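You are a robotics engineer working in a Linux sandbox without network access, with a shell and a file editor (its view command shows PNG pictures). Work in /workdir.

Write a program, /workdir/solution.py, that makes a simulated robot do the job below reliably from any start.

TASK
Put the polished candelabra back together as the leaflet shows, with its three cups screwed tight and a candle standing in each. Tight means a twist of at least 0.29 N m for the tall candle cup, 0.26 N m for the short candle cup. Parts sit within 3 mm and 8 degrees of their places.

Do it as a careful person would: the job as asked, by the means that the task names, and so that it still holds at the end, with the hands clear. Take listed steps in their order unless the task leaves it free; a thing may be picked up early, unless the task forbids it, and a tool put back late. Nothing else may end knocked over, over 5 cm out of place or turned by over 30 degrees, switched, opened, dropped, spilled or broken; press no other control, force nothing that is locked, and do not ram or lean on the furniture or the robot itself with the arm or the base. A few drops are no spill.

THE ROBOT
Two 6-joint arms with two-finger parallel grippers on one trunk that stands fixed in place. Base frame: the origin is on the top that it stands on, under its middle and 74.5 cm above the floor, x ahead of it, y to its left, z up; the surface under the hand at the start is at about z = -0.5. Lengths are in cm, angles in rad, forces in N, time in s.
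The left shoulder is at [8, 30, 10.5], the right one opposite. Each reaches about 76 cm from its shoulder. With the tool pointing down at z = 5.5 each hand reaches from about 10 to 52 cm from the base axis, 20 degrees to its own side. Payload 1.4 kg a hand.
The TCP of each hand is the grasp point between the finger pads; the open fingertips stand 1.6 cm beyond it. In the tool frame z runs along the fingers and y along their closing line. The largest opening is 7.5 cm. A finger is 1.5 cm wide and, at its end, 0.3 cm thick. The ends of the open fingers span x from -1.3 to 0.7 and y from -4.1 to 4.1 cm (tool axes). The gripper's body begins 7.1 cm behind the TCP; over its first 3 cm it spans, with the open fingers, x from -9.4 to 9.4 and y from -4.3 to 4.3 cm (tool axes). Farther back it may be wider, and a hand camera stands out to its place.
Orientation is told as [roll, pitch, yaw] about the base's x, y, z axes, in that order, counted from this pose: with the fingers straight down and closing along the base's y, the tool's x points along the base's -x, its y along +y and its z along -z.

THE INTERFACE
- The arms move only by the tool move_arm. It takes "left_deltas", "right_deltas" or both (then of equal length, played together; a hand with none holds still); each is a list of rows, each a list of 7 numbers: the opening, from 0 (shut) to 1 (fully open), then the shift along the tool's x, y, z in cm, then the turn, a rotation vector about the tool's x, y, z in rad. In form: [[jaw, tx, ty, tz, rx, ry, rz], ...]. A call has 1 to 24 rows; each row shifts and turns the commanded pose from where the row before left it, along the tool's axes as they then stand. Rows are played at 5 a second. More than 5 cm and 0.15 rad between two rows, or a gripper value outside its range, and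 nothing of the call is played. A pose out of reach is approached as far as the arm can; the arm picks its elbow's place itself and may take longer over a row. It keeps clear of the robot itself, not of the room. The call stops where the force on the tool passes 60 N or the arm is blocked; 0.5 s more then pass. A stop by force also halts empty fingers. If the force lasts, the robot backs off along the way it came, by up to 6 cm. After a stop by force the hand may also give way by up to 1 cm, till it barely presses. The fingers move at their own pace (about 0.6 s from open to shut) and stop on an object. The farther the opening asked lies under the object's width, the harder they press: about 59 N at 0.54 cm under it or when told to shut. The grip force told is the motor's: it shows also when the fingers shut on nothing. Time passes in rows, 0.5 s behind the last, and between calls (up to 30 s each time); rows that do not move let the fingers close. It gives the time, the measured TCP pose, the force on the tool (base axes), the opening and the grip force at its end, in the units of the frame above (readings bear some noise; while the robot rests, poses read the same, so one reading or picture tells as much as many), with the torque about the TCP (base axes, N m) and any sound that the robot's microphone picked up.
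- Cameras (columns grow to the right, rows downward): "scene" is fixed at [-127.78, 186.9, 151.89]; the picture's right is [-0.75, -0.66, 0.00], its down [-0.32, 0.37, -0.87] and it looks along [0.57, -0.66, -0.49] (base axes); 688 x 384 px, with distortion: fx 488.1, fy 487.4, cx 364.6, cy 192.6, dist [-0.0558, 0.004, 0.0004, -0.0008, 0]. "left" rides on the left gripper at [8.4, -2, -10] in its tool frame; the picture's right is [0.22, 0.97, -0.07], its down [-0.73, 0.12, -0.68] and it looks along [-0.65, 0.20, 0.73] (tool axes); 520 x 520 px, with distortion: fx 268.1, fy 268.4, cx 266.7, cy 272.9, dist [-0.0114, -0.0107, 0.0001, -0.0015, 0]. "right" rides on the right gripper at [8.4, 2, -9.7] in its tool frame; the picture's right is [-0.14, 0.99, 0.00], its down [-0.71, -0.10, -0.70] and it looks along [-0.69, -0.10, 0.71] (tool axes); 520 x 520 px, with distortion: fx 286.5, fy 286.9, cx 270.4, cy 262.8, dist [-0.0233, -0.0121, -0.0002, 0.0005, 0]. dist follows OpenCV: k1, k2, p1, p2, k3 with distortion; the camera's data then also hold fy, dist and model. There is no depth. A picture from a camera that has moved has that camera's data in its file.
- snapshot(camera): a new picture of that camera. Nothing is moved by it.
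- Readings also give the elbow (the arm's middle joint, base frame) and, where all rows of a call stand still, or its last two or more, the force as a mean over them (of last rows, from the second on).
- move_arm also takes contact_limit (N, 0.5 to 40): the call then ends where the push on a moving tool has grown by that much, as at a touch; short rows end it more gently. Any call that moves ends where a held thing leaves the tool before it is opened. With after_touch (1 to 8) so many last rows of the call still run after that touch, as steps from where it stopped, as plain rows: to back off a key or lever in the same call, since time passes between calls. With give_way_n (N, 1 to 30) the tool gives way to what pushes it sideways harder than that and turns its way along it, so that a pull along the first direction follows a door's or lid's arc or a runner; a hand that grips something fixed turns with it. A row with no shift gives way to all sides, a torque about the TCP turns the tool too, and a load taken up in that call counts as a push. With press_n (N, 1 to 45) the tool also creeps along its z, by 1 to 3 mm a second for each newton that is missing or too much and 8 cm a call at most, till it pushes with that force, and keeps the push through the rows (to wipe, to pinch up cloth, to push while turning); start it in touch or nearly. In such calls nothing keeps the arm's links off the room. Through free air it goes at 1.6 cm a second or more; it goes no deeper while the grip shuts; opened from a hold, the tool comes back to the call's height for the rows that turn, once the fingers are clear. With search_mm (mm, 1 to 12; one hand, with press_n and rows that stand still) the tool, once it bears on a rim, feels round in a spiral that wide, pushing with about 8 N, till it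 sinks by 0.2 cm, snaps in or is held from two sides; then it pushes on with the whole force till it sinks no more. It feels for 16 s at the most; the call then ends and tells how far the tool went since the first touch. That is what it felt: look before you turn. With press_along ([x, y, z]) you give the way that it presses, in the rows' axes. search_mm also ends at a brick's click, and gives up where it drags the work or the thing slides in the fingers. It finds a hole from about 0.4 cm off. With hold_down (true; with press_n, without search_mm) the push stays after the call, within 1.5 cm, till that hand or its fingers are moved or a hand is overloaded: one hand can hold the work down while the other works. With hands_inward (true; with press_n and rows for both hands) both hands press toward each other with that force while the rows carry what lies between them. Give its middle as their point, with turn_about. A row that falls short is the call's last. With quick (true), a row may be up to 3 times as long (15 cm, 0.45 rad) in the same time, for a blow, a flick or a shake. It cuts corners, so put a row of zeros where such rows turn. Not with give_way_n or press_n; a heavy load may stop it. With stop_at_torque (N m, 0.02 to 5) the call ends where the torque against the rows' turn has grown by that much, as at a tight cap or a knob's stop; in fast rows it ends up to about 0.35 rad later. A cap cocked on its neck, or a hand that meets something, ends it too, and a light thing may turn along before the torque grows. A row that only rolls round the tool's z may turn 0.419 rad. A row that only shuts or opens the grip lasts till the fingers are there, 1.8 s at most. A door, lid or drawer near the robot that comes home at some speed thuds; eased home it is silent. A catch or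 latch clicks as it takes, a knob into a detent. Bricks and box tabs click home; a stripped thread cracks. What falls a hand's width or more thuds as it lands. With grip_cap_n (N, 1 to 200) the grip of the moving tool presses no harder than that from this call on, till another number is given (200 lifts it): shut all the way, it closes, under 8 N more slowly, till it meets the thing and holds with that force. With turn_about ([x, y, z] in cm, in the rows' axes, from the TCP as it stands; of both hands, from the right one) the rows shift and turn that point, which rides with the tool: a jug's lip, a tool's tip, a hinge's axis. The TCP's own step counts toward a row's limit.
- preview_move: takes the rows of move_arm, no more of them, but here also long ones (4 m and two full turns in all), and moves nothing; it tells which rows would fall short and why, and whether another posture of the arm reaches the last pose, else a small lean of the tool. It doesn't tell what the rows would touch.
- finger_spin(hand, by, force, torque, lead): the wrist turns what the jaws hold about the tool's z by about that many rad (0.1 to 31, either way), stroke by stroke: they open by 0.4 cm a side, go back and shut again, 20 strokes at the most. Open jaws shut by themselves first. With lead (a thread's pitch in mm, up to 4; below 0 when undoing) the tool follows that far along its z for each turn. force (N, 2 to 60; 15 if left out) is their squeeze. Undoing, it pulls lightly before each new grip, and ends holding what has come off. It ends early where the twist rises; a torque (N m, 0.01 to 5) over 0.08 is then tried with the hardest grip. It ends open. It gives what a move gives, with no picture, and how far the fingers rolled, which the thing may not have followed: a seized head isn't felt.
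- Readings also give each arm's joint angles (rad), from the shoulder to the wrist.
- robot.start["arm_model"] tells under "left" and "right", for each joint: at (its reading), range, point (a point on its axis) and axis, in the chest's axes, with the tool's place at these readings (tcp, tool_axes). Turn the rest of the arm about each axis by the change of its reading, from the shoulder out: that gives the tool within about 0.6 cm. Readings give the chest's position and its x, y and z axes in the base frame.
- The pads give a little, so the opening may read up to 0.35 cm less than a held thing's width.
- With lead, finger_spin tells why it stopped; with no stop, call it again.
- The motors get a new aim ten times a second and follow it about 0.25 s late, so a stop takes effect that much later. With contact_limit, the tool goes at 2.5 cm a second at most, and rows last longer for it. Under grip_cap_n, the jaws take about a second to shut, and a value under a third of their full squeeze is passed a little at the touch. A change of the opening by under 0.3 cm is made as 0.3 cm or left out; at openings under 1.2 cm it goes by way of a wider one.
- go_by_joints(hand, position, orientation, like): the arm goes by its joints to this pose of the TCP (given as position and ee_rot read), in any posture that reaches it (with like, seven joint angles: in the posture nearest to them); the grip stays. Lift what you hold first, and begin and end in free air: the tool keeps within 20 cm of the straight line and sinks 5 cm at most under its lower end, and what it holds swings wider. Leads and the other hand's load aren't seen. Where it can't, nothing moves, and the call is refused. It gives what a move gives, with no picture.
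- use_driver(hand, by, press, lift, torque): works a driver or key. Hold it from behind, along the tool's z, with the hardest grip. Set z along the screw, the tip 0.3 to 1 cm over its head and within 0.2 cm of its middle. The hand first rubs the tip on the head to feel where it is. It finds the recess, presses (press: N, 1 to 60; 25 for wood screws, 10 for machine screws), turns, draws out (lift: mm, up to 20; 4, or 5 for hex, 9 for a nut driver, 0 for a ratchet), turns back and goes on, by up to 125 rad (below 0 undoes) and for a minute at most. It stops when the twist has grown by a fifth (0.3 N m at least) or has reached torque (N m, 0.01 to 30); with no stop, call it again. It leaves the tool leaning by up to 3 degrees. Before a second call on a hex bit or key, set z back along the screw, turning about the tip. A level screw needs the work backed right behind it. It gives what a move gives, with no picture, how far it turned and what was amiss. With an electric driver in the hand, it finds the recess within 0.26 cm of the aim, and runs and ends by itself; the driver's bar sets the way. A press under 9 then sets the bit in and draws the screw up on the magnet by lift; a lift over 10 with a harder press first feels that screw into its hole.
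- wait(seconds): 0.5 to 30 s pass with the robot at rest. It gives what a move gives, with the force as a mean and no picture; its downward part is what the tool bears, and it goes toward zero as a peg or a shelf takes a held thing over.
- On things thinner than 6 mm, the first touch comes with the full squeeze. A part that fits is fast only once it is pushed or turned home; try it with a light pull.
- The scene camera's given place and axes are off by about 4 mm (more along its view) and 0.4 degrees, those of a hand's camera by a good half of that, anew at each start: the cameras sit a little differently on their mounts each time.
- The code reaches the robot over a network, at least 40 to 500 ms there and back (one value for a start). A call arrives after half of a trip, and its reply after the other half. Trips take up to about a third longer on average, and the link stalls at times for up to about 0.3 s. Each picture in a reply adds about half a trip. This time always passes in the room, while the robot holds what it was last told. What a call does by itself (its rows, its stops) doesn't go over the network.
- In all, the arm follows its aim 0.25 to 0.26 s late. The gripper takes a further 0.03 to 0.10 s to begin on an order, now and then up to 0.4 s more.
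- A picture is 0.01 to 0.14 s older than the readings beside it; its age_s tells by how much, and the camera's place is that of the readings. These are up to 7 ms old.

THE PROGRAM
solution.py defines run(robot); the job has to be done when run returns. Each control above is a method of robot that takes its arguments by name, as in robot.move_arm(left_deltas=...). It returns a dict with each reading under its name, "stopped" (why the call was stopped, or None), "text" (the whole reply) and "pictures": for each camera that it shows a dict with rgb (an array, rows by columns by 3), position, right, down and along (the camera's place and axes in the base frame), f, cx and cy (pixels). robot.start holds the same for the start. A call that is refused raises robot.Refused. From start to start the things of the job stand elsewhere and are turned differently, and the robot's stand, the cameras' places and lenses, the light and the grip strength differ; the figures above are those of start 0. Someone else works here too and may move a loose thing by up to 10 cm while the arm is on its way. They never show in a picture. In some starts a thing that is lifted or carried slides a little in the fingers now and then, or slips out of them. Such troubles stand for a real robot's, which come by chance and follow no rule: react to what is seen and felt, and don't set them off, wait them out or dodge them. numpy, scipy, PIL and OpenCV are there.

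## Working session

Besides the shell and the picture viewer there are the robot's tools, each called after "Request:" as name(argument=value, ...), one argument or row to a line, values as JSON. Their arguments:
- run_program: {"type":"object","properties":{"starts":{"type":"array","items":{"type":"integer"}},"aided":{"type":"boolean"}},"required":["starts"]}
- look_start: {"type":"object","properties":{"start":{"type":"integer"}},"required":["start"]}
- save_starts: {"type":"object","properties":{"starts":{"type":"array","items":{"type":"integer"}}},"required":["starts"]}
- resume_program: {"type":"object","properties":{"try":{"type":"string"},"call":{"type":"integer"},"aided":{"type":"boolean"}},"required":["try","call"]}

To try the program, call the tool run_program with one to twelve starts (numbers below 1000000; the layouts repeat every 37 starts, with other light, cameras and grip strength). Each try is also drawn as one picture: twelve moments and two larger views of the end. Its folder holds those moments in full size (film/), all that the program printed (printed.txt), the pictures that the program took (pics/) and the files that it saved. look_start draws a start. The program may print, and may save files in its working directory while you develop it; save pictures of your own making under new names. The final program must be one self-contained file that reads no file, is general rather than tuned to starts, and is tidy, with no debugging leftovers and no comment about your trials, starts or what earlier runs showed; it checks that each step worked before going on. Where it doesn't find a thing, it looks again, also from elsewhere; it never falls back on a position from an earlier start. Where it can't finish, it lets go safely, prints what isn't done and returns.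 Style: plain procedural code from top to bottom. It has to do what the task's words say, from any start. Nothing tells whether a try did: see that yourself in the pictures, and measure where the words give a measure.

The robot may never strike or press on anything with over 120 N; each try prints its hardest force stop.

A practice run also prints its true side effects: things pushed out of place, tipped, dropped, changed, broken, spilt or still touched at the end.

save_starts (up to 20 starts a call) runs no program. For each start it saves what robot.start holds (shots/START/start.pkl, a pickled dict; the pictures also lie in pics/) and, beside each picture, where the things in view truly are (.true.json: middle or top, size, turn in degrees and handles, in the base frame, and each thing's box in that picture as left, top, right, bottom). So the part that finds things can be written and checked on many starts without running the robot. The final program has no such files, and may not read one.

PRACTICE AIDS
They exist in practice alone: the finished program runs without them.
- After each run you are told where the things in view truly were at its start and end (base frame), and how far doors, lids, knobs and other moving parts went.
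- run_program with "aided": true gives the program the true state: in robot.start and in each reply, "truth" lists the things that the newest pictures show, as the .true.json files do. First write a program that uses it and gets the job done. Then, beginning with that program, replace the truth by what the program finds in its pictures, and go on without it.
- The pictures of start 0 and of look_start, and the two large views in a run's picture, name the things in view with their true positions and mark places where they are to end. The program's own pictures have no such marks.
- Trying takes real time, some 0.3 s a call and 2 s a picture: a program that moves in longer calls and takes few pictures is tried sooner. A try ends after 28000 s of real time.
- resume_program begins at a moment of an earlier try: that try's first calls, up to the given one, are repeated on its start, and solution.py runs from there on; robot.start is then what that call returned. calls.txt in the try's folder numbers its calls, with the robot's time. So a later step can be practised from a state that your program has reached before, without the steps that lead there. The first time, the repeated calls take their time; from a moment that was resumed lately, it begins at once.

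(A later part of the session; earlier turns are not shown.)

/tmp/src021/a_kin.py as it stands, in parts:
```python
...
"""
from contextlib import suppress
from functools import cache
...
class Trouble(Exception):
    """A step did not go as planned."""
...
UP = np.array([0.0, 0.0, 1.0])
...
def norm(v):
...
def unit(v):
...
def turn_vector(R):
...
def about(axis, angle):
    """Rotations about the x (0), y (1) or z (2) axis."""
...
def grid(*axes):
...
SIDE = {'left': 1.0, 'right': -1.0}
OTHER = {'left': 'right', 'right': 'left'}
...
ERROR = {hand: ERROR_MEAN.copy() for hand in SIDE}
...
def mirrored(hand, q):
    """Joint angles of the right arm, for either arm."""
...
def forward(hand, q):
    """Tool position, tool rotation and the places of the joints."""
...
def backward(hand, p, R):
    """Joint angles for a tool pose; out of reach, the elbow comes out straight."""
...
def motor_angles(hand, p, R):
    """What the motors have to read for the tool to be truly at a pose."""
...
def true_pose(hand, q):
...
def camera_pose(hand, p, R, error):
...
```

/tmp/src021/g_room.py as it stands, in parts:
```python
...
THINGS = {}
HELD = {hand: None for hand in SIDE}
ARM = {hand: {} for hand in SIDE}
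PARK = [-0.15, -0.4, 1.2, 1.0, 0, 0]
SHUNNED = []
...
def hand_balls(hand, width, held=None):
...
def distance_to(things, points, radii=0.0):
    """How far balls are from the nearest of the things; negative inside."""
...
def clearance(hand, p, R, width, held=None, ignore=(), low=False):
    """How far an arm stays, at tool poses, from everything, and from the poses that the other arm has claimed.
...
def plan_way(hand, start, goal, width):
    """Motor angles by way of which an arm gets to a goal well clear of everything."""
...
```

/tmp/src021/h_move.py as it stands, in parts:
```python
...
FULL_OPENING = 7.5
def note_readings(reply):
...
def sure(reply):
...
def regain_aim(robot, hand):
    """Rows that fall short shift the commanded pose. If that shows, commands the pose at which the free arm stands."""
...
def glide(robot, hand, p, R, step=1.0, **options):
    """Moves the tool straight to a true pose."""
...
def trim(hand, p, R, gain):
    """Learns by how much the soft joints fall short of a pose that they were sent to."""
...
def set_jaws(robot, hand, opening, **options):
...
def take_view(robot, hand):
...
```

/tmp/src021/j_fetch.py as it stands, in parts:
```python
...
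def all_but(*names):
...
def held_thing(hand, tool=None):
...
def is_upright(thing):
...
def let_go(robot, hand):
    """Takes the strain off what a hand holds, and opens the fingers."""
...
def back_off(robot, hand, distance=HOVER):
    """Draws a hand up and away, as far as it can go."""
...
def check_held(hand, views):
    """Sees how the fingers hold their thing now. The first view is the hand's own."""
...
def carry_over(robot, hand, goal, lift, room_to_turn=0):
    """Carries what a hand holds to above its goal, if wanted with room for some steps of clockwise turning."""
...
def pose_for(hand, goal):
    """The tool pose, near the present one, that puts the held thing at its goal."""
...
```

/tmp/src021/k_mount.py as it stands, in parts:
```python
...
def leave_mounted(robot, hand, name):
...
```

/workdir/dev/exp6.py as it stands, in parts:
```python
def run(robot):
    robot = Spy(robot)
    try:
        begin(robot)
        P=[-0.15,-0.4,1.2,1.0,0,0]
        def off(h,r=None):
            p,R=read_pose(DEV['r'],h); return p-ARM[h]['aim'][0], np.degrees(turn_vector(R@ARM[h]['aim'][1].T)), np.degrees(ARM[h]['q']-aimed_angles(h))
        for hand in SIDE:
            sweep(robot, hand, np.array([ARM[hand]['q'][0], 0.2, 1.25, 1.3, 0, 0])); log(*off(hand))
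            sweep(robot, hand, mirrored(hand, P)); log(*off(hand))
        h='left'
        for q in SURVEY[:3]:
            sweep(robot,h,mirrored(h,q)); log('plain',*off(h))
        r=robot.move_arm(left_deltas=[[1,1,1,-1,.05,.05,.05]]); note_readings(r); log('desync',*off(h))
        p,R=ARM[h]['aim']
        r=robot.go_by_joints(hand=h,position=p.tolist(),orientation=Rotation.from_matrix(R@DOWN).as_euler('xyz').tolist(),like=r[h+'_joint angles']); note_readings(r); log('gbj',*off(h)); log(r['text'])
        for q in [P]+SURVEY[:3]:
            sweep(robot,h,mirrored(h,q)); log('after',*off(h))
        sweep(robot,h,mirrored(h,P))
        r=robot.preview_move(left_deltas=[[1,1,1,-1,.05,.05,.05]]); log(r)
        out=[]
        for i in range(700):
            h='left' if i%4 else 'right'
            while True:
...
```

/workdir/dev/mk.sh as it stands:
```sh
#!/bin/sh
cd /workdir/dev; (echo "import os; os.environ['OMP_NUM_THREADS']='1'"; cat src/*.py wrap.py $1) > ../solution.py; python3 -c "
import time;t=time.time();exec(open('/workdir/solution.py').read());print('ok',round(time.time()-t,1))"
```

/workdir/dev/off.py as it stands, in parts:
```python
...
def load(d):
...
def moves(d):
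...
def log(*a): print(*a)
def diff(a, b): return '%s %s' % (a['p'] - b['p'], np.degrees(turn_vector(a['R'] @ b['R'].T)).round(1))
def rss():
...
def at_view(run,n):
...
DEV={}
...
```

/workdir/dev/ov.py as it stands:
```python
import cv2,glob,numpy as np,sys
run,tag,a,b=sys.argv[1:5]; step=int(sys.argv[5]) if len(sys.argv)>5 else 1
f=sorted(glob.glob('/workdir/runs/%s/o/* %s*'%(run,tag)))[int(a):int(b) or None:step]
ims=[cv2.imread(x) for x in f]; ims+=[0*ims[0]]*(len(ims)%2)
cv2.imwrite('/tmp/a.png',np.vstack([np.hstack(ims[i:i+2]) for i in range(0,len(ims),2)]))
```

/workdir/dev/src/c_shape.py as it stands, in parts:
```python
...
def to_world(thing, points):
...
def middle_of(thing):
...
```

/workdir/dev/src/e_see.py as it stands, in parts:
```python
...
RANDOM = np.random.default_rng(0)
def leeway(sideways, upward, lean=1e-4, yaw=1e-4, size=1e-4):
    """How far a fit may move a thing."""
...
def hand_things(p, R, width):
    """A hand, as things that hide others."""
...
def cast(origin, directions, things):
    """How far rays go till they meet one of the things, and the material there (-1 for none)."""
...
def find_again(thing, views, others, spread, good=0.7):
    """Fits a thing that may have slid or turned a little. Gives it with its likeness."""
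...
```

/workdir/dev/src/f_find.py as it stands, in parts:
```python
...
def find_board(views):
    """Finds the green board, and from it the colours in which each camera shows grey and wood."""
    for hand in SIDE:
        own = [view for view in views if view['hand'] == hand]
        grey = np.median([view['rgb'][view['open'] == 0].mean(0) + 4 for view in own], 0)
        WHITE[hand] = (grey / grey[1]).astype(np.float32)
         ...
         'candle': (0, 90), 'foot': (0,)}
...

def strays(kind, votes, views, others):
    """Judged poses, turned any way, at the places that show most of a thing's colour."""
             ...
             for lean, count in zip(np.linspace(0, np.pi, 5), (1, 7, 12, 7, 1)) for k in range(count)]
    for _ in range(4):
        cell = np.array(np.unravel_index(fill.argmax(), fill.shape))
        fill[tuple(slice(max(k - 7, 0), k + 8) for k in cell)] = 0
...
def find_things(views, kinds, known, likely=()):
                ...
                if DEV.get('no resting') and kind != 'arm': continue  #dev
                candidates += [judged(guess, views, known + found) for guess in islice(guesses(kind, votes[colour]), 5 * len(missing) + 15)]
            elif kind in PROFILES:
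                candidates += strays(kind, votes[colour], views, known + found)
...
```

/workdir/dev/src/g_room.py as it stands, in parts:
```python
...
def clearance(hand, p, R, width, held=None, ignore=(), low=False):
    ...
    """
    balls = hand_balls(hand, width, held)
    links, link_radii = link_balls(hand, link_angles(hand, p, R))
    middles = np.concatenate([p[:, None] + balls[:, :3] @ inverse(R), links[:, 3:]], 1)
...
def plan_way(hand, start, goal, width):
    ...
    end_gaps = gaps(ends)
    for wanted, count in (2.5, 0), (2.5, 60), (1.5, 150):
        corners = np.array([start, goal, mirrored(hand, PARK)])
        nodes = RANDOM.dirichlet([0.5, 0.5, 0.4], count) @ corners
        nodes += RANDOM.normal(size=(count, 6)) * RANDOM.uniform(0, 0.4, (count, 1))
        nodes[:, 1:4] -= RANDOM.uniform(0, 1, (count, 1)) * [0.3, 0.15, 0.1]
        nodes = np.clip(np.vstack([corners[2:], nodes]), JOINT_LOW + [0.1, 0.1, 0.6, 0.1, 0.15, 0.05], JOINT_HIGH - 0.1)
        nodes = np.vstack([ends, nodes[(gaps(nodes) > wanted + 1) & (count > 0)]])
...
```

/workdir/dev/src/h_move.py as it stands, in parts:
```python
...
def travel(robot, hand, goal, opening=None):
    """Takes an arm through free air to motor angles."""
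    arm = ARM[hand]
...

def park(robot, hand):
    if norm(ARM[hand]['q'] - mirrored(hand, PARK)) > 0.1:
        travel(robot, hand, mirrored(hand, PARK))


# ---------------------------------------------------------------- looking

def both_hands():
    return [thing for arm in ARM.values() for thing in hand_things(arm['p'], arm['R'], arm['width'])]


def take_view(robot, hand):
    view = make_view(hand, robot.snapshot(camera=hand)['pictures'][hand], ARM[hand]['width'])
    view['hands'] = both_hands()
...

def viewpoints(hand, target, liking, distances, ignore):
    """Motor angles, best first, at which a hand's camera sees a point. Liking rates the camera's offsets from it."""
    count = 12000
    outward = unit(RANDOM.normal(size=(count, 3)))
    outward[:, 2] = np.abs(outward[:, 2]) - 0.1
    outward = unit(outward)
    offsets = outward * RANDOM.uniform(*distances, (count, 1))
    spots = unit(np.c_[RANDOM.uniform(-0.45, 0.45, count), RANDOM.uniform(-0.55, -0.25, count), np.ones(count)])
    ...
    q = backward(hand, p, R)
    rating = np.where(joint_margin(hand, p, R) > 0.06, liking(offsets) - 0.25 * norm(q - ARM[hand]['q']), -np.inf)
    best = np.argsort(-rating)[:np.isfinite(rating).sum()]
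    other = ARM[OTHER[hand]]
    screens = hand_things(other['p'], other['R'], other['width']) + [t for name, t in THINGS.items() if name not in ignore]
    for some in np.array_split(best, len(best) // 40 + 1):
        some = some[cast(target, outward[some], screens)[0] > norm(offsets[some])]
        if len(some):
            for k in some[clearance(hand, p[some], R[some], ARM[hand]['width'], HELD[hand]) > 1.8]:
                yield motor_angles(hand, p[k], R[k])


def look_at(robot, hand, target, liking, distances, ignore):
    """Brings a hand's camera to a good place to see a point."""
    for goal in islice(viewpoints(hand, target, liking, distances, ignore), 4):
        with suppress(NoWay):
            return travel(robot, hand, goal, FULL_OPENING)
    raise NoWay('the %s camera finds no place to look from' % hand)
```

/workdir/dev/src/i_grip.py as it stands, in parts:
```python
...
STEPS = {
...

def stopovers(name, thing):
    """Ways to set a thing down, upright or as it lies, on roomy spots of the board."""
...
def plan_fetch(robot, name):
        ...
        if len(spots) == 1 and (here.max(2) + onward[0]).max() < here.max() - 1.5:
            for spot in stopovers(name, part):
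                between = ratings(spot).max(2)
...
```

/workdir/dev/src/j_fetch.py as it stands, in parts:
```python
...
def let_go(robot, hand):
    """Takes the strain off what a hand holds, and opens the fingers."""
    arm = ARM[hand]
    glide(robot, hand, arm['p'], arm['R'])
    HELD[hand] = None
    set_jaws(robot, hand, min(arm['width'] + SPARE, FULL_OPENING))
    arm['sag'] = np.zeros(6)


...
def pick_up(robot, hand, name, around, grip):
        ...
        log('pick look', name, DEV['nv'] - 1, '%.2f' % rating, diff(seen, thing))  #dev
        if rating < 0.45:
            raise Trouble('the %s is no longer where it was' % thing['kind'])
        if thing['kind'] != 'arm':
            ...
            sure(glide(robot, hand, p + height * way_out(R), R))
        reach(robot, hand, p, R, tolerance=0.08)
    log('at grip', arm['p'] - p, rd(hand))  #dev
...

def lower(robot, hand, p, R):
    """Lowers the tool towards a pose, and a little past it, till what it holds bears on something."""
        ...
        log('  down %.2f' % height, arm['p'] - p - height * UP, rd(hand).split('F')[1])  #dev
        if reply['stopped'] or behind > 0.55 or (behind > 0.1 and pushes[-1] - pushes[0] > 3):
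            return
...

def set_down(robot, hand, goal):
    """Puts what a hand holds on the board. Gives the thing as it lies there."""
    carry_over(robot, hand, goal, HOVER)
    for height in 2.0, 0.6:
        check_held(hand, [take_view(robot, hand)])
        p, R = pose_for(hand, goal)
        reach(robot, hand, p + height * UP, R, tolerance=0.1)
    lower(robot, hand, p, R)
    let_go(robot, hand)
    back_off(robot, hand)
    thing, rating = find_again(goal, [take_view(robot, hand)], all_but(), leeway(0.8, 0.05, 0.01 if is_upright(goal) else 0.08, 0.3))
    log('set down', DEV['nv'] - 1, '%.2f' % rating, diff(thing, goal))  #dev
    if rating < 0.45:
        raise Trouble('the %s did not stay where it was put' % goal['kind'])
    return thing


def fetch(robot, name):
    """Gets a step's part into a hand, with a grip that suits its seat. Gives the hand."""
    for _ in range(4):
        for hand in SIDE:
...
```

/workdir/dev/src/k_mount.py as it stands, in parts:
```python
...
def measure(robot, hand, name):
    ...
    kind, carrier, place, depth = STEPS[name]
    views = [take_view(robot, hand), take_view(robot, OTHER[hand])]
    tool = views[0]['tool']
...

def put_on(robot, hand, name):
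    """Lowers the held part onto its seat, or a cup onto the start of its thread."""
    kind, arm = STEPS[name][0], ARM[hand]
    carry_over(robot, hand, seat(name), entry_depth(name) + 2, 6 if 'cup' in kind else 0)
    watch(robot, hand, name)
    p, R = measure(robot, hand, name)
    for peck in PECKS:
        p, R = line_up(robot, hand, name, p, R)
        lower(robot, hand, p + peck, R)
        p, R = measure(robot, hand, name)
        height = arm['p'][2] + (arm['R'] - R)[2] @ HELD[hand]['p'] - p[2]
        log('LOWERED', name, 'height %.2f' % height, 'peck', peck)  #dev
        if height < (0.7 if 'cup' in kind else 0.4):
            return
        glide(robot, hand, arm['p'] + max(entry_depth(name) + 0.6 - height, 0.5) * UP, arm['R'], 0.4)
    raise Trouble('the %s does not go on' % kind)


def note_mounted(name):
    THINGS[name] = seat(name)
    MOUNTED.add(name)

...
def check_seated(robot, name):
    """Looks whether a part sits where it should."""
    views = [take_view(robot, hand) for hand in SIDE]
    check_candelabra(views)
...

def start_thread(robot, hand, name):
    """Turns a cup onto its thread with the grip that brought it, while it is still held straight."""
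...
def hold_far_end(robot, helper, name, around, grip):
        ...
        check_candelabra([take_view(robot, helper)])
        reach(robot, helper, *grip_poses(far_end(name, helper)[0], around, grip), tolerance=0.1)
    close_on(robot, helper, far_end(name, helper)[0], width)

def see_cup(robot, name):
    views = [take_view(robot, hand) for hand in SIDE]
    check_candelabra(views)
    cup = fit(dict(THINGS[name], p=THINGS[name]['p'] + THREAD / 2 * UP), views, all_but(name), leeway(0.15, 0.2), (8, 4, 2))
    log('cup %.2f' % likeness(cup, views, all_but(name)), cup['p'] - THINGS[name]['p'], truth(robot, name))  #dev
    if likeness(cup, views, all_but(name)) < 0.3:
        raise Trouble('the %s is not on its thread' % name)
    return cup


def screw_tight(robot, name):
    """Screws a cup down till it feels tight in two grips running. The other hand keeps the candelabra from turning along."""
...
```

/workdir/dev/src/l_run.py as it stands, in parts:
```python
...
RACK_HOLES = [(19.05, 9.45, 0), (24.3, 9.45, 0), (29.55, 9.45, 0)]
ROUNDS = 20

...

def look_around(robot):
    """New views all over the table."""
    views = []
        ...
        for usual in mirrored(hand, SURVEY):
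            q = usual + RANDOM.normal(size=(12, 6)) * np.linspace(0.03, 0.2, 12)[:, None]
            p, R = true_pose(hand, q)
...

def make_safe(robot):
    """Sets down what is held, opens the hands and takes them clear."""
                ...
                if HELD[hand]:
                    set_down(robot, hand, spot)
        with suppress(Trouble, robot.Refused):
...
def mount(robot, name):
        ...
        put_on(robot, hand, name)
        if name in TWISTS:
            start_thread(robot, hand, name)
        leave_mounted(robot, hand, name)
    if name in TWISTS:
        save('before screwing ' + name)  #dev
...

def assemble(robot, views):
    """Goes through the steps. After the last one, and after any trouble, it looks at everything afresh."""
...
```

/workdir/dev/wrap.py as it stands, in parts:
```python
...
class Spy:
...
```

View /tmp/a.png

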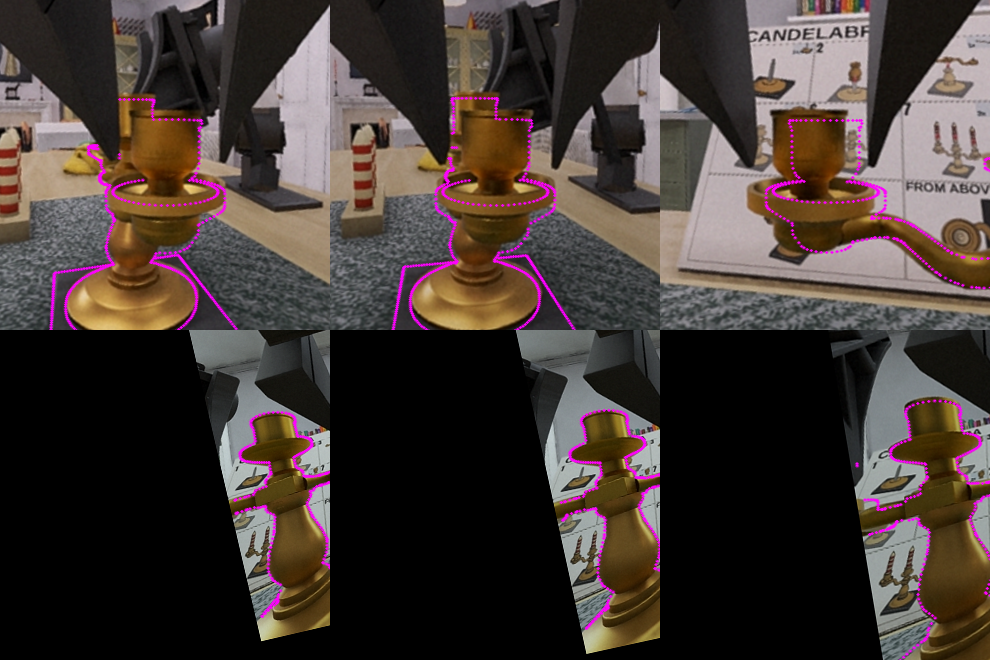

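```bash
cd /workdir/dev; export OMP_NUM_THREADS=1; python3 - <<'E'
from sub import *
sub('f_find.py',"def strays(kind, votes, views, others):","def strays(kind, votes, views, others, places):")
sub('f_find.py',"    for _ in range(4):\n        cell =","    for _ in range(places):\n        cell =")
sub('f_find.py',"views, known + found)\n        for rating","views, known + found, min(len(missing) + 3, 7))\n        for rating")
# clearance in chunks
sub('g_room.py',"""    balls = hand_balls(hand, width, held)
    links, link_radii""","""    if not 0 < len(p) <= 150:
        return np.concatenate([[]] + [clearance(hand, p[k:k + 150], R[k:k + 150], width, held, ignore, low) for k in range(0, len(p), 150)])
    balls = hand_balls(hand, width, held)
    links, link_radii""")
sub('g_room.py',"""    for wanted, count in (2.5, 0), (2.5, 60), (1.5, 150):
        corners = np.array([start, goal, mirrored(hand, PARK)])
""","""    corners = np.array([start, goal, mirrored(hand, PARK)])
    p, R, _ = forward(hand, ends)
    for wanted, count in (2.5, 0), (2.5, 50), (1.5, 120), (0.8, 150):
        retreats = backward(hand, p + RANDOM.normal(size=(count // 5, 2, 3)) * 4 + 4 * (UP - R[..., 2]), R).reshape(-1, 6)
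""")
sub('g_room.py',"np.vstack([corners[2:], nodes])","np.vstack([corners[2:], retreats, nodes])")
sub('h_move.py',"    arm = ARM[hand]\n    regain_aim(robot, hand)\n    way = plan_way(hand, arm['q'], goal, max(arm['width'], opening or 0))\n    arm.update(opening=opening or arm['opening'], sag=np.zeros(6))",
"    arm = ARM[hand]\n    if HELD[hand] or opening is None:\n        opening = arm['opening']\n    regain_aim(robot, hand)\n    way = plan_way(hand, arm['q'], goal, max(arm['width'], opening))\n    arm.update(opening=opening, sag=np.zeros(6))")
sub('h_move.py','"""Takes an arm through free air to motor angles."""','"""Takes an arm through free air to motor angles. Fingers that hold something stay shut."""')
subdef('h_move.py','reach','''
def reach(robot, hand, p, R, tolerance):
    """Glides to a pose in free air, and goes on till the readings are there."""
    allowed = 1.4
    for gain in 0.8, 0.6, 0.5, 0.5, 0:
        sure(glide(robot, hand, p, R))
        miss = ARM[hand]['p'] - p
        if norm(miss * [1, 1, 0.5]) < tolerance:
            break
        if norm(miss) > allowed:
            SHUNNED.append((hand, p, R))
            ARM[hand]['sag'] = np.zeros(6)
            raise Trouble('the %s arm is held back' % hand)
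        allowed = max(0.65, 0.7 * norm(miss))
        trim(hand, p, R, gain)
''')
subdef('h_move.py','park','''
def park(robot, hand):
    if norm(ARM[hand]['q'] - mirrored(hand, PARK)) > 0.1:
        travel(robot, hand, mirrored(hand, PARK))


def park_both(robot):
    """Either arm may be in the other's way."""
    with suppress(NoWay):
        park(robot, 'left')
    park(robot, 'right')
    park(robot, 'left')
''')
s=open('src/h_move.py').read(); i=s.index("    best = np.argsort(-rating)[:np.isfinite")
s=s[:i]+'''    best = np.argsort(-rating)[:np.isfinite(rating).sum()]
    screens = hand_things(other['p'], other['R'], other['width']) + [t for name, t in THINGS.items() if name not in ignore]
    best = best[cast(target, outward[best], screens)[0] > norm(offsets[best])][:900]
    best = best[clearance(hand, p[best], R[best], FULL_OPENING) > 2.0][:200]
    goals = motor_angles(hand, p[best], R[best])
    straight = np.ones(len(best), bool)
    for share in np.linspace(0.96, 0.3, 12):
        straight[straight] = clearance(hand, *true_pose(hand, arm['q'] + share * (goals[straight] - arm['q'])), FULL_OPENING) > 1.9
    return [*goals[np.argsort(-rating[best] - 1.5 * straight)[:1]], *goals[straight][:2], *goals[:60:20]]


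def look_at(robot, hand, target, liking, ignore):
    """Brings a hand's camera to a good place to see a point, if there is one."""
    for goal in viewpoints(hand, target, liking, ignore):
        with suppress(NoWay):
            return travel(robot, hand, goal, FULL_OPENING)


'''
s=s.replace("def viewpoints(hand, target, liking, distances, ignore):","def viewpoints(hand, target, liking, ignore):").replace("    count = 12000\n","    arm, other, count = ARM[hand], ARM[OTHER[hand]], 16000\n").replace("RANDOM.uniform(*distances, (count, 1))","RANDOM.uniform(11, 30, (count, 1))").replace("norm(q - ARM[hand]['q']), -np.inf","norm(q - arm['q']), -np.inf")
s=s.replace("Motor angles, best first, at which a hand's camera sees a point.","A few good motor angles at which a hand's camera sees a point.")
open('src/h_move.py','w').write(s)

subdef('i_grip.py','stopovers','''
def stopovers(name, thing, count):
    """Ways to set a thing down on roomy spots of the board: upright, lying, or a pan on its edge, from where it tips upright."""
    places = to_world(THINGS['board'], np.c_[tuple(grid(np.arange(-26, 27, 2), np.arange(-10, 9, 2), [0]))])
    room = distance_to([THINGS[other] for other in THINGS.keys() - {'room', name}], places + UP)
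    spots = []
    while len(spots) < count and room.max() > 2.5:
        spots.append(places[room.argmax()])
        room[norm(places - spots[-1]) < 10] = 0
    kind, yaws = thing['kind'], about(2, np.radians(np.arange(0, 360, 30)))
    turns = list(yaws[:6 if kind == 'arm' else 1])
    if kind != 'arm' and thing['R'][2, 2] < (-0.3 if kind == 'pan' else 0.9):
        turns += list(yaws @ about(1, np.radians(85 if kind == 'pan' else RESTS[kind][1])))
    return [resting(kind, R, spot, thing['size']) for R in turns for spot in spots]
''')
sub('i_grip.py',"stopovers(name, part):","stopovers(name, part, 4):")

subdef('k_mount.py','watch','')
sub('j_fetch.py',"def lower(",'''def watch(robot, hand, goal, height, ignore=()):
    """Brings the other hand's camera to where it sees a point over a goal, across the view of the working hand."""
    p, R = pose_for(hand, goal)
    point = goal['p'] + height * UP
    own = unit((camera_pose(hand, p, R, ERROR[hand])[0] - point) * [1, 1, 0])

    def liking(offsets):
        return -3 * np.abs(unit(offsets) @ own) - 3 * np.abs(unit(offsets)[:, 2] - 0.25) - 0.12 * norm(offsets)

    ARM[hand]['claims'] = [(p + lift * UP, R) for lift in (0, HOVER)]
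    look_at(robot, OTHER[hand], point, liking, ignore)
    ARM[hand]['claims'] = []
    o = camera_pose(OTHER[hand], ARM[OTHER[hand]]['p'], ARM[OTHER[hand]]['R'], ERROR[OTHER[hand]])[0] - point; log('watch d %.1f along %.2f up %.2f' % (norm(o), unit(o) @ own, unit(o)[2]))  #dev


def lower(''')
sub('j_fetch.py',"(behind > 0.1 and pushes[-1] - pushes[0] > 3)","(behind > 0.15 and pushes[-1] - np.median(pushes) > (3.5 if height < 0.5 else 6))")
subdef('j_fetch.py','set_down','''
def set_down(robot, hand, goal):
    """Puts what a hand holds on the board. Gives the thing as it lies there."""
    carry_over(robot, hand, goal, HOVER)
    watch(robot, hand, goal, 2.5)
    for height in 2.0, 0.7:
        views = both_views(robot, hand)
        check_held(hand, views)
        shot('down', views, [held_thing(hand, views[0]['tool'])], middle_of(held_thing(hand)))  #dev
        p, R = pose_for(hand, goal)
        reach(robot, hand, p + height * UP, R, 0.15)
    lower(robot, hand, p, R)
    let_go(robot, hand)
    back_off(robot, hand)
    thing, rating = find_again(goal, both_views(robot, hand), all_but(), leeway(0.8, 0.05, 0.01 if is_upright(goal) else 0.08, 0.3))
    log('set down', DEV['nv'] - 2, '%.2f' % rating, diff(thing, goal))  #dev
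    if rating < 0.5:
        raise Trouble('the %s did not stay as it was put' % goal['kind'])
    return thing
''')
sub('h_move.py',"def viewpoints(",'''def both_views(robot, hand='left'):
    return [take_view(robot, hand), take_view(robot, OTHER[hand])]


def viewpoints(''')
sub('j_fetch.py',"tolerance=0.08","0.08")
sub('j_fetch.py',"        if rating < 0.45:\n            raise Trouble('the %s is no longer","        if rating < 0.5:\n            raise Trouble('the %s is no longer")
sub('j_fetch.py',"        for hand in SIDE:\n            park(robot, hand)\n","        park_both(robot)\n")
sub('k_mount.py',"    for hand in SIDE:\n        park(robot, hand)\n","    park_both(robot)\n")
sub('k_mount.py',"[take_view(robot, hand), take_view(robot, OTHER[hand])]","both_views(robot, hand)")
subdef('k_mount.py','line_up','''
def line_up(robot, hand, name, p, R, height):
    """Holds the part at a height straight over its seat. Gives the tool pose that would seat it."""
    arm, above = ARM[hand], height * UP
    for _ in range(4):
        reach(robot, hand, p + above, R, 0.25)
        p, R = measure(robot, hand, name)
        log('line up', p + above - arm['p'], '%.1f' % np.degrees(norm(turn_vector(R @ arm['R'].T))))  #dev
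        if norm(p + above - arm['p']) < 0.4 and norm(turn_vector(R @ arm['R'].T)) < 0.045:
            break
    reach(robot, hand, p + above, R, 0.055)
    return p, R


def off_seat(hand, p, R):
    """How far the foot of the held part is from where a tool pose would put it."""
    return held_thing(hand)['p'] - held_thing(hand, (p, R))['p']
''')
subdef('k_mount.py','put_on','''
def put_on(robot, hand, name):
    """Lowers the held part onto its seat, or a cup onto the start of its thread. Where it catches, lifts it and tries anew."""
    kind, arm = STEPS[name][0], ARM[hand]
    height = depth = entry_depth(name)
    carry_over(robot, hand, seat(name), depth + 2, 6 if 'cup' in kind else 0)
    watch(robot, hand, seat(name), depth + 0.3, [STEPS[name][1]])
    p, R = measure(robot, hand, name)
    for peck in PECKS:
        p, R = line_up(robot, hand, name, p, R, min(height, depth) + 0.6)
        lower(robot, hand, p + peck, R)
        felt = off_seat(hand, p, R)
        p, R = measure(robot, hand, name)
        seen = off_seat(hand, p, R)
        height = max(felt[2], seen[2]) if norm(felt[:2] + seen[:2]) < 1.6 else depth
        log('LOWERED', name, 'height %.2f' % height, felt, seen, 'peck', peck)  #dev
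        if min(felt[2], seen[2]) < CAUGHT[kind] and height < depth - 0.2:
            return
        glide(robot, hand, arm['p'] + (height + 0.6 - felt[2]) * UP, arm['R'], 0.4)
    raise Trouble('the %s does not go on' % kind)
''')
s=open('src/k_mount.py').read()
s=s.replace("[take_view(robot, hand) for hand in SIDE]","both_views(robot)").replace(", tolerance=0.1",", 0.1")
open('src/k_mount.py','w').write(s)
subdef('k_mount.py','start_thread','''
def start_thread(robot, hand, name, centre):
    """Turns a cup onto its thread with the grip that brought it, while it is still held straight."""
    arm, angles = ARM[hand], np.arange(0.1, 1.6, 0.1)
    free = np.cumprod(rate_poses(hand, *spun(centre, arm['p'], arm['R'], angles), arm['width'], 3, ignore=[name]) > -2.2).sum()
    if free:
        twist(robot, hand, name, centre, angles[free - 1])
''')
subdef('k_mount.py','see_cup','''
def see_cup(robot, name):
    views = both_views(robot)
    check_candelabra(views)
    halfway = dict(THINGS[name], p=THINGS[name]['p'] + THREAD / 2 * UP)
    cup, rating = find_again(halfway, views, all_but(name), leeway(0.25, 0.15), 0.55)
    log('cup %.2f' % rating, cup['p'] - THINGS[name]['p'], truth(robot, name))  #dev
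    if rating < 0.35:
        raise Trouble('the %s is not on its thread' % name)
    return cup
''')
sub('l_run.py',"""        if name in TWISTS:
            start_thread(robot, hand, name)
        leave_mounted(robot, hand, name)
""","""        centre, HELD[hand] = held_thing(hand)['p'], None
        note_mounted(name)
        if name in TWISTS:
            with suppress(NoWay):
                park(robot, OTHER[hand])
            start_thread(robot, hand, name, centre)
        let_go(robot, hand)
        back_off(robot, hand)
""")
subdef('l_run.py','make_safe','''
def put_aside(robot, hand):
    """Sets what a hand holds on the board by touch."""
    for spot in stopovers(None, held_thing(hand), 8):
        with suppress(Trouble):
            carry_over(robot, hand, spot, HOVER)
            lower(robot, hand, *pose_for(hand, spot))
            let_go(robot, hand)
        if not HELD[hand]:
            return back_off(robot, hand)


def make_safe(robot):
    """Sets down what is held, opens the hands and takes them clear."""
    for hand, arm in ARM.items():
        arm['claims'] = []
        with suppress(Trouble, robot.Refused):
            if arm['opening'] == 0:
                set_jaws(robot, hand, 0.0)
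                if HELD[hand] is None or arm['width'] < 0.3:
                    let_go(robot, hand)
    for hand, arm in 2 * list(ARM.items()):
        with suppress(Trouble, robot.Refused):
            if clearance(hand, arm['p'][None], arm['R'][None], arm['width'], HELD[hand])[0] < 2:
                back_off(robot, hand)
    for hand in 2 * sorted(SIDE, key=lambda hand: HELD[hand] is not None):
        with suppress(Trouble, robot.Refused):
            if HELD[hand]:
                put_aside(robot, hand)
            park(robot, hand)
''')
subdef('l_run.py','assemble','''
def run(robot):
    """Goes through the steps. After the last one, and after any trouble, it looks at everything afresh."""
    robot, resumed = start_dev(robot)  #dev
    begin(robot)
    troubles = Counter()
    while max(troubles.values(), default=0) < TRIES_PER_STEP:
        try:
            if not resumed.pop():  #dev
                take_stock(look_around(robot) if THINGS else survey(robot))
            if not steps_left():
                return
            if STEPS.keys() - THINGS.keys() and not troubles[steps_left()[0]]:
                raise Trouble('not all parts were found')
            for name in steps_left():
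                mount(robot, name)
        except (Trouble, ValueError, robot.Refused) as trouble:
            print('Taking a new look, because', trouble)
            troubles.update(steps_left()[:1] or ['last look'])
            if dev_trouble(trouble): break  #dev
        make_safe(robot)
    print('Not done:', ', '.join(steps_left()) or 'the last look at the finished candelabra')
''')
sub('l_run.py',"ROUNDS = 20","TRIES_PER_STEP = 7")
sub('a_kin.py',"from contextlib","from collections import Counter\nfrom contextlib")
E
cat > main.py <<'E'

class suppress(suppress):
    def __exit__(s, t, e, tb):
        r = super().__exit__(t, e, tb)
        if r: log('suppressed', e)
        return r
def start_dev(robot):
    global begin
    robot = Spy(robot); DEV['tag'] = 'survey'
    if robot.start.get('clock', 1) > 0:
        restore(robot); begin = lambda robot: None; DEV['troubles'] = []
        return robot, [False] * 99 + [True]
    return robot, [False] * 99
def dev_trouble(trouble):
    log('TROUBLE', DEV['tag'], trouble, traceback.format_exc() if isinstance(trouble, ValueError) else ''); DEV.setdefault('troubles', []).append(DEV['tag'])
    return DEV['troubles'].count(DEV['tag']) >= 4 or DEV['clock'] > 2400
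_run = run
def run(robot):
    try: _run(robot)
    except Exception: log('CRASH', traceback.format_exc())
    log('END', steps_left(), DEV.get('troubles'))
E
./mk.sh main.py
cat > /tmp/w3.py <<'E'
exec(open('/workdir/dev/off.py').read())
def lastview(r,call):
    return max(int(f[-7:-4]) for f in glob.glob('/workdir/runs/%s/v/*.pkl'%r) if pickle.load(open(f,'rb'))['call']<=call)
def travel(robot,hand,goal,opening):
    try: w=plan_way(hand,ARM[hand]['q'],goal,7.5)
    except NoWay: print('  noway'); raise
    ARM[hand]['q']=goal; ARM[hand]['p'],ARM[hand]['R']=true_pose(hand,goal); print('  way',len(w))
for r,c,name in ('021_start0',1069,'right candle'),('021_start2',998,'right candle'),('021_start4',502,'right pan'),('021_start6',1265,'middle candle'),('021_start11',162,None),('021_start4',53,None):
    n=lastview(r,c); at_view(r,n); note_readings([m for m in moves(r) if m[0]<=c][-1][4]); print(r,name,n); t=time.time()
    h=[h for h in SIDE if HELD[h]][0]
    if name: watch(None,h,seat(name),entry_depth(name)+.3,[STEPS[name][1]])
    else: g=held_thing(h); watch(None,h,dict(g,p=g['p']-5*UP),2.5)
    print('  t',time.time()-t)
print(rss())
E
python3 /tmp/w3.py; python3 /tmp/w1.py
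```

```text
ok 0.6
021_start0 right candle 157
  way 1
watch d 23.6 along -0.01 up 0.13
  t 0.44208765029907227
021_start2 right candle 143
  way 1
watch d 26.1 along -0.05 up 0.27
  t 0.3755302429199219
021_start4 right pan 98
  way 1
watch d 24.9 along 0.13 up 0.29
  t 0.33290696144104004
021_start6 middle candle 212
  way 1
watch d 24.2 along 0.08 up 0.26
  t 0.40772342681884766
021_start11 None 42
  way 1
watch d 25.9 along -0.12 up 0.43
  t 0.31795310974121094
021_start4 None 18
  way 3
watch d 27.9 along -0.49 up 0.23
  t 0.8405106067657471
['183840', '65820']
021_start9 [-1.37  0.22  2.4  -0.41 -0.67  1.69] [ 0.65 -0.32  2.37  0.06 -0.17  0.  ] [27.56 -5.62  7.12] [33.08 -6.42 13.17]
[ 1.46  1.1  -0.18 -1.27 -1.39 -2.1  -1.85 -1.94 -2.46 -2.46 -2.32 -2.88 -2.71 -2.47 -1.34 -0.63  0.08  0.81  1.92  3.25]
2 0.9770004749298096
2 1.0078949928283691
2 2.024320363998413
3 1.0950837135314941
no 2.3167412281036377
021_start5 [-1.36  0.23  1.92  0.15 -0.44  1.22] [ 0.38 -0.37  2.2   0.51 -0.24 -0.17] [ 25.37 -13.12  13.25] [ 33.81 -15.48  14.5 ]
[ 1.05 -0.32 -1.03 -0.47 -0.57 -0.33 -0.06 -0.22 -0.05  0.13  0.9   1.68  2.46  2.81  3.17  3.89  4.89  6.06  7.37  8.27]
2 0.7556097507476807
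2 0.9230294227600098
2 0.9844117164611816
3 0.3546254634857178
2 0.6539554595947266
```

```bash
cd /workdir/dev; export OMP_NUM_THREADS=1; python3 - <<'E'
from sub import *
subdef('l_run.py','run','''
def run(robot):
    """Goes through the steps. After the last one, and after any trouble, it looks at everything afresh."""
    robot, resumed = start_dev(robot)  #dev
    begin(robot)
    rounds = Counter()
    while (again := rounds[len(steps_left())]) < TRIES_PER_STEP:
        try:
            if not resumed.pop():  #dev
                take_stock(look_around(robot, 0.03 * again) if THINGS else survey(robot))
            if not steps_left():
                return
            if STEPS.keys() - THINGS.keys() and not again:
                raise Trouble('not all parts were found')
            for name in steps_left():
                mount(robot, name)
        except (Trouble, ValueError, robot.Refused) as trouble:
            print('Taking a new look:', trouble)
            if dev_trouble(trouble): break  #dev
        if THINGS:
            make_safe(robot)
        rounds[len(steps_left())] += 1
    print('Not done:', ', '.join(steps_left()) or 'the last look at the finished candelabra')
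''')
sub('l_run.py','''def look_around(robot):
    """New views all over the table."""''','''def look_around(robot, wander):
    """New views all over the table, from places that lie the farther from the usual ones the more it is to wander."""''')
sub('l_run.py',"np.linspace(0.03, 0.2, 12)[:, None]","np.linspace(wander, 0.2, 12)[:, None]")
E
cat >> main.py <<'E'
if int(os.getcwd().split('start')[-1] if 'start' in os.getcwd() else 0) // 1000 == 37:
    DROPR = np.random.default_rng(int(os.getcwd().split('start')[-1])); DROPPED = {n: DROPR.choice(['pick_up', 'pick_up', 'carry_over', 'line_up']) for n in STEPS}
    def dropping(fn):
        f = globals()[fn]
        def g(robot, hand, *a):
            r = f(robot, hand, *a)
            if DROPPED.get(DEV['tag']) == fn and DEV['tag'] not in DEV['done']:
                DEV['done'].append(DEV['tag']); log('DROP', fn, middle_of(held_thing(hand)))
                set_jaws(robot, hand, min(7.5, ARM[hand]['width'] + 0.7)); set_jaws(robot, hand, 0.0); raise Trouble('dropped')
            return r
        globals()[fn] = g
    for fn in 'pick_up', 'carry_over', 'line_up': dropping(fn)
    def screw_tight(robot, name): pass
    def dev_trouble(trouble, f=dev_trouble): f(trouble); return DEV['troubles'].count(DEV['tag']) >= 4 or DEV['clock'] > 3000
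E
./mk.sh main.py
```

```text
ok 0.5
```

Request:
run_program(
  starts=[12,13,14,37000,37005,37009],
  aided=true,
)

```text
start 12: the program ran to its end; ended at 1649 s after 1094 calls; force stops 0; side effects: none; picture: runs/022_start12/film.png
truly, at the start (base frame, cm): turned stem middle [19.9, 3.9, 3.5], turned 36.0 degrees; scrolled arm middle [44.5, 24.7, 1.8], turned -91.0 degrees; short striped candle middle [48.1, -17.4, 6.5], turned -33.0 degrees; drip pan middle [35.0, 16.6, 1.2], turned -173.0 degrees; short striped candle middle [48.9, -22.7, 6.5], turned 39.0 degrees; drip pan middle [40.7, -15.1, 1.2], turned 15.0 degrees; short striped candle middle [49.8, -28.0, 6.5], turned 156.0 degrees; tall candle cup middle [26.5, -30.8, 3.2], turned -29.0 degrees; short candle cup middle [19.4, 23.5, 2.0], turned -43.0 degrees; short candle cup middle [21.5, -25.0, 1.5], turned -92.0 degrees; yellow t-shirt middle [35.0, -58.6, 1.9], its own corners (two of the hem, then the upper outer ends) [[30.4, -61.7, 0.0], [35.3, -57.9, -0.1], [39.2, -64.1, -0.2], [28.8, -47.9, -0.1]], the middle of its top edge [38.9, -54.3, -0.1], 22% lying open; green project board middle [35.2, 0.3, 1.3], turned -81.0 degrees; candelabra foot middle [35.2, 0.3, 6.3], turned -81.0 degrees; candelabra leaflet middle [62.7, 7.2, 13.0], turned -81.0 degrees
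truly, at the end (base frame, cm): turned stem middle [36.1, 0.7, 6.7], turned 10.0 degrees; scrolled arm middle [36.1, 0.7, 10.7], turned -96.0 degrees; short striped candle middle [37.1, 9.2, 18.7], turned 5.0 degrees; drip pan middle [37.1, 9.2, 11.3], turned -146.0 degrees; short striped candle middle [36.1, 0.7, 19.7], turned 76.0 degrees; drip pan middle [35.2, -8.0, 11.3], turned -40.0 degrees; short striped candle middle [35.2, -7.9, 18.7], turned -179.0 degrees; tall candle cup middle [36.1, 0.7, 13.4], turned -45.0 degrees; short candle cup middle [37.1, 9.2, 13.0], turned -54.0 degrees; short candle cup middle [35.2, -7.9, 13.0], turned 170.0 degrees
Taking a new look: a move was stopped: stopped in row 4 (right hand): the held thing left the tool; the commanded pose is now the measured one

start 13: the program ran to its end; ended at 1435 s after 1143 calls; force stops 0; side effects: none; picture: runs/022_start13/film.png
truly, at the start (base frame, cm): turned stem middle [20.0, 3.0, 3.5], turned 65.0 degrees; scrolled arm middle [44.1, 29.9, 1.8], turned 72.0 degrees; short striped candle middle [45.8, -7.8, 6.3], turned 4.0 degrees; drip pan middle [34.6, 20.1, 1.3], turned 36.0 degrees; short striped candle middle [46.3, -12.9, 6.3], turned -81.0 degrees; drip pan middle [32.6, -4.1, 1.3], turned -158.0 degrees; short striped candle middle [46.8, -18.0, 6.3], turned 13.0 degrees; tall candle cup middle [24.0, -20.7, 3.2], turned 95.0 degrees; short candle cup middle [28.1, 34.9, 2.1], turned -112.0 degrees; short candle cup middle [17.3, -6.7, 1.2], turned -174.0 degrees; candelabra foot middle [34.7, 9.9, 6.2], turned -85.0 degrees; yellow t-shirt middle [30.5, -48.8, 2.1], its own corners (two of the hem, then the upper outer ends) [[25.7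, -51.6, 0.2], [30.8, -48.2, 0.0], [34.3, -54.6, 0.0], [25.0, -37.8, 0.0]], the middle of its top edge [34.7, -44.9, 0.1], 22% lying open; green project board middle [34.7, 9.9, 1.4], turned -85.0 degrees; candelabra leaflet middle [62.1, 14.8, 13.1], turned -86.0 degrees
truly, at the end (base frame, cm): turned stem middle [34.6, 10.2, 6.5], turned 36.0 degrees; scrolled arm middle [34.5, 10.1, 10.4], turned -101.0 degrees; short striped candle middle [36.2, 18.2, 18.0], turned -3.0 degrees; drip pan middle [36.2, 18.2, 11.0], turned 11.0 degrees; short striped candle middle [34.6, 10.2, 19.0], turned -72.0 degrees; drip pan middle [32.9, 2.1, 11.0], turned -130.0 degrees; short striped candle middle [32.9, 2.1, 18.0], turned 48.0 degrees; tall candle cup middle [34.6, 10.2, 12.9], turned -98.0 degrees; short candle cup middle [36.1, 18.2, 12.6], turned 162.0 degrees; short candle cup middle [32.9, 2.1, 12.6], turned 84.0 degrees

start 14: the program ran to its end; ended at 1637 s after 1065 calls; force stops 0; side effects: none; picture: runs/022_start14/film.png
truly, at the start (base frame, cm): turned stem middle [24.8, 2.7, 3.5], turned -47.0 degrees; scrolled arm middle [44.3, 23.3, 1.8], turned 91.0 degrees; short striped candle middle [48.2, -15.5, 6.5], turned 69.0 degrees; drip pan middle [33.9, 17.7, 1.2], turned -105.0 degrees; short striped candle middle [49.1, -20.8, 6.5], turned 139.0 degrees; drip pan middle [50.6, -9.7, 1.2], turned -86.0 degrees; short striped candle middle [50.0, -26.0, 6.5], turned -82.0 degrees; tall candle cup middle [16.5, -14.4, 1.9], turned 93.0 degrees; short candle cup middle [26.5, 26.2, 2.0], turned 136.0 degrees; short candle cup middle [27.8, -14.3, 2.0], turned 79.0 degrees; yellow t-shirt middle [35.3, -56.8,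 1.9], its own corners (two of the hem, then the upper outer ends) [[30.7, -59.9, 0.1], [35.6, -56.1, -0.1], [39.5, -62.3, -0.1], [29.1, -46.2, -0.1]], the middle of its top edge [39.2, -52.6, -0.1], 22% lying open; candelabra foot middle [35.5, 2.1, 6.3], turned -81.0 degrees; green project board middle [35.5, 2.1, 1.4], turned -81.0 degrees; candelabra leaflet middle [63.4, 6.8, 13.0], turned -81.0 degrees
truly, at the end (base frame, cm): turned stem middle [35.4, 2.6, 6.6], turned -74.0 degrees; scrolled arm middle [35.4, 2.6, 10.7], turned 91.0 degrees; short striped candle middle [35.2, 11.2, 18.6], turned 110.0 degrees; drip pan middle [35.2, 11.1, 11.3], turned -64.0 degrees; short striped candle middle [35.4, 2.7, 19.6], turned -178.0 degrees; tall candle cup middle [35.3, 2.6, 13.3], turned 113.0 degrees; short candle cup middle [35.2, 11.1, 12.9], turned -91.0 degrees

start 37000: the program ran to its end; ended at 1097 s after 684 calls; force stops 0; side effects: none; picture: runs/022_start37000/film.png
truly, at the start (base frame, cm): turned stem middle [19.9, 1.2, 3.2], turned -64.0 degrees; scrolled arm middle [48.1, 20.7, 1.5], turned -94.0 degrees; short striped candle middle [41.3, -16.0, 6.0], turned -115.0 degrees; drip pan middle [30.3, 27.2, 0.9], turned 72.0 degrees; short striped candle middle [41.1, -21.1, 6.0], turned -28.0 degrees; drip pan middle [46.5, -10.6, 0.9], turned 120.0 degrees; short striped candle middle [40.8, -26.3, 6.0], turned -98.0 degrees; tall candle cup middle [19.8, -22.2, 2.9], turned -26.0 degrees; short candle cup middle [15.3, 25.0, 0.9], turned -20.0 degrees; short candle cup middle [28.6, -32.3, 0.9], turned 149.0 degrees; green project board middle [32.9, 3.3, 1.1], turned -93.0 degrees; candelabra foot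 middle [32.9, 3.3, 5.9], turned -93.0 degrees; candelabra leaflet middle [60.9, 1.9, 12.8], turned -93.0 degrees; yellow t-shirt middle [20.2, -54.2, 1.7], its own corners (two of the hem, then the upper outer ends) [[15.1, -56.3, -0.2], [20.7, -53.6, -0.3], [23.2, -60.5, -0.4], [16.4, -42.5, -0.3]], the middle of its top edge [25.0, -50.9, -0.3], 22% lying open
truly, at the end (base frame, cm): turned stem middle [32.9, 3.3, 6.2], turned -86.0 degrees; scrolled arm middle [32.9, 3.3, 10.2], turned -93.0 degrees; short striped candle middle [41.4, -16.0, 6.0], turned -115.0 degrees; drip pan middle [33.3, 11.5, 10.7], turned 30.0 degrees; short striped candle middle [41.1, -21.1, 6.0], turned -28.0 degrees; drip pan middle [32.5, -5.1, 10.7], turned 127.0 degrees; short striped candle middle [40.8, -26.3, 6.0], turned -98.0 degrees; tall candle cup middle [32.9, 3.3, 13.0], turned -62.0 degrees; short candle cup middle [11.9, 26.9, 0.9], turned 151.0 degrees; short candle cup middle [28.6, -32.3, 0.9], turned 149.0 degrees
Taking a new look: dropped
Taking a new look: dropped
Taking a new look: dropped
Taking a new look: dropped
Taking a new look: dropped
Taking a new look: dropped
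Taking a new look: no hand can take the short cup
Taking a new look: no hand can take the short cup
Taking a new look: no hand can take the short cup
Not done: left cup, right cup, left candle, middle candle, right candle

start 37005: the program ran to its end; ended at 458 s after 220 calls; force stops 0; side effects: cand arm was dropped, not set down; picture: runs/022_start37005/film.png
truly, at the start (base frame, cm): turned stem middle [20.7, 5.4, 3.3], turned -130.0 degrees; scrolled arm middle [45.7, 13.7, 1.6], turned -57.0 degrees; short striped candle middle [44.6, -26.4, 6.1], turned -24.0 degrees; drip pan middle [32.5, 9.9, 1.0], turned -128.0 degrees; short striped candle middle [44.5, -31.6, 6.1], turned 138.0 degrees; drip pan middle [41.2, -18.1, 1.0], turned 166.0 degrees; short striped candle middle [44.4, -36.9, 6.1], turned 172.0 degrees; tall candle cup middle [25.7, 1.0, 3.0], turned -85.0 degrees; short candle cup middle [18.1, 18.9, 1.2], turned 60.0 degrees; short candle cup middle [24.6, -13.3, 1.8], turned -5.0 degrees; green project board middle [35.5, -7.1, 1.1], turned -91.0 degrees; candelabra foot middle [35.5, -7.1, 6.0], turned -91.0 degrees; candelabra leaflet middle [63.5, -7.7, 12.8], turned -91.0 degrees; tumbler middle [33.8, 68.1, 21.5], turned 140.0 degrees; yellow t-shirt middle [24.3, -64.9, 1.7], its own corners (two of the hem, then the upper outer ends) [[19.3, -67.1, -0.1], [24.8, -64.3, -0.3], [27.5, -71.1, -0.3], [20.2, -53.3, -0.3]], the middle of its top edge [29.0, -61.4, -0.3], 22% lying open
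truly, at the end (base frame, cm): turned stem middle [35.4, -7.1, 6.3], turned -140.0 degrees; scrolled arm middle [30.2, 8.4, 1.5], turned 177.0 degrees; short striped candle middle [44.6, -26.4, 6.1], turned -24.0 degrees; drip pan middle [33.6, 12.5, 1.0], turned -128.0 degrees; short striped candle middle [44.5, -31.6, 6.1], turned 138.0 degrees; drip pan middle [41.2, -18.1, 1.0], turned 166.0 degrees; short striped candle middle [44.4, -36.9, 6.1], turned 172.0 degrees; tall candle cup middle [25.7, 1.0, 3.0], turned -85.0 degrees; short candle cup middle [18.1, 18.9, 1.2], turned 60.0 degrees; short candle cup middle [24.6, -13.3, 1.8], turned -5.0 degrees; tumbler middle [33.8, 68.1, 21.5], turned 140.0 degrees
truly, parts that move: citrus press lever turns from 0 (shut) to 62 (open) degrees: -0 at the start, -0 to -0 on the way, -0 at the end
Taking a new look: dropped
Taking a new look: dropped
Taking a new look: no hand can take the arm
Taking a new look: no hand can take the arm
Taking a new look: no hand can take the arm
Not done: arm, tall cup, left pan, right pan, left cup, right cup, left candle, middle candle, right candle

start 37009: the program ran to its end; ended at 1352 s after 700 calls; force stops 0; side effects: none; picture: runs/022_start37009/film.png
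truly, at the start (base frame, cm): turned stem middle [20.9, 1.0, 2.7], turned -151.0 degrees; scrolled arm middle [48.0, 23.7, 1.1], turned -87.0 degrees; short striped candle middle [43.3, -17.0, 5.5], turned -69.0 degrees; drip pan middle [48.3, -2.4, 0.5], turned -112.0 degrees; short striped candle middle [42.8, -22.1, 5.5], turned 172.0 degrees; drip pan middle [34.2, -11.0, 0.5], turned 36.0 degrees; short striped candle middle [42.3, -27.1, 5.5], turned -73.0 degrees; tall candle cup middle [18.5, -21.9, 2.5], turned 117.0 degrees; short candle cup middle [26.8, 30.4, 1.3], turned -64.0 degrees; candelabra foot middle [36.0, 2.3, 5.4], turned -96.0 degrees; green project board middle [36.0, 2.3, 0.7], turned -96.0 degrees; yellow t-shirt middle [20.3, -54.4, 1.3], its own corners (two of the hem, then the upper outer ends) [[15.0, -56.2, -0.6], [20.7, -53.8, -0.7], [22.9, -60.9, -0.8], [17.1, -42.5, -0.7]], the middle of its top edge [25.2, -51.4, -0.7], 22% lying open; candelabra leaflet middle [64.0, -0.6, 12.4], turned -96.0 degrees
truly, at the end (base frame, cm): turned stem middle [36.0, 2.3, 5.7], turned 168.0 degrees; scrolled arm middle [36.0, 2.3, 9.6], turned -96.0 degrees; drip pan middle [51.9, -2.9, 0.5], turned -150.0 degrees; drip pan middle [36.9, 10.4, 10.1], turned 20.0 degrees; short striped candle middle [42.3, -27.1, 5.5], turned -73.0 degrees; tall candle cup middle [36.1, 2.3, 12.3], turned 63.0 degrees; short candle cup middle [26.8, 30.4, 1.3], turned -64.0 degrees; short candle cup middle [24.6, 12.0, 1.3], turned -130.0 degrees
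Taking a new look: the stem is not in the fingers as it should be
Taking a new look: dropped
Taking a new look: dropped
Taking a new look: dropped
Taking a new look: the tall cup is no longer where it was
Taking a new look: a move was stopped: stopped in row 6 (left hand): the held thing left the tool; the commanded pose is now the measured one
Taking a new look: dropped
Taking a new look: no hand can take the pan
Taking a new look: no pan was found
Taking a new look: no pan was found
Taking a new look: no pan was found
Not done: right pan, left cup, right cup, left candle, middle candle, right candle
```

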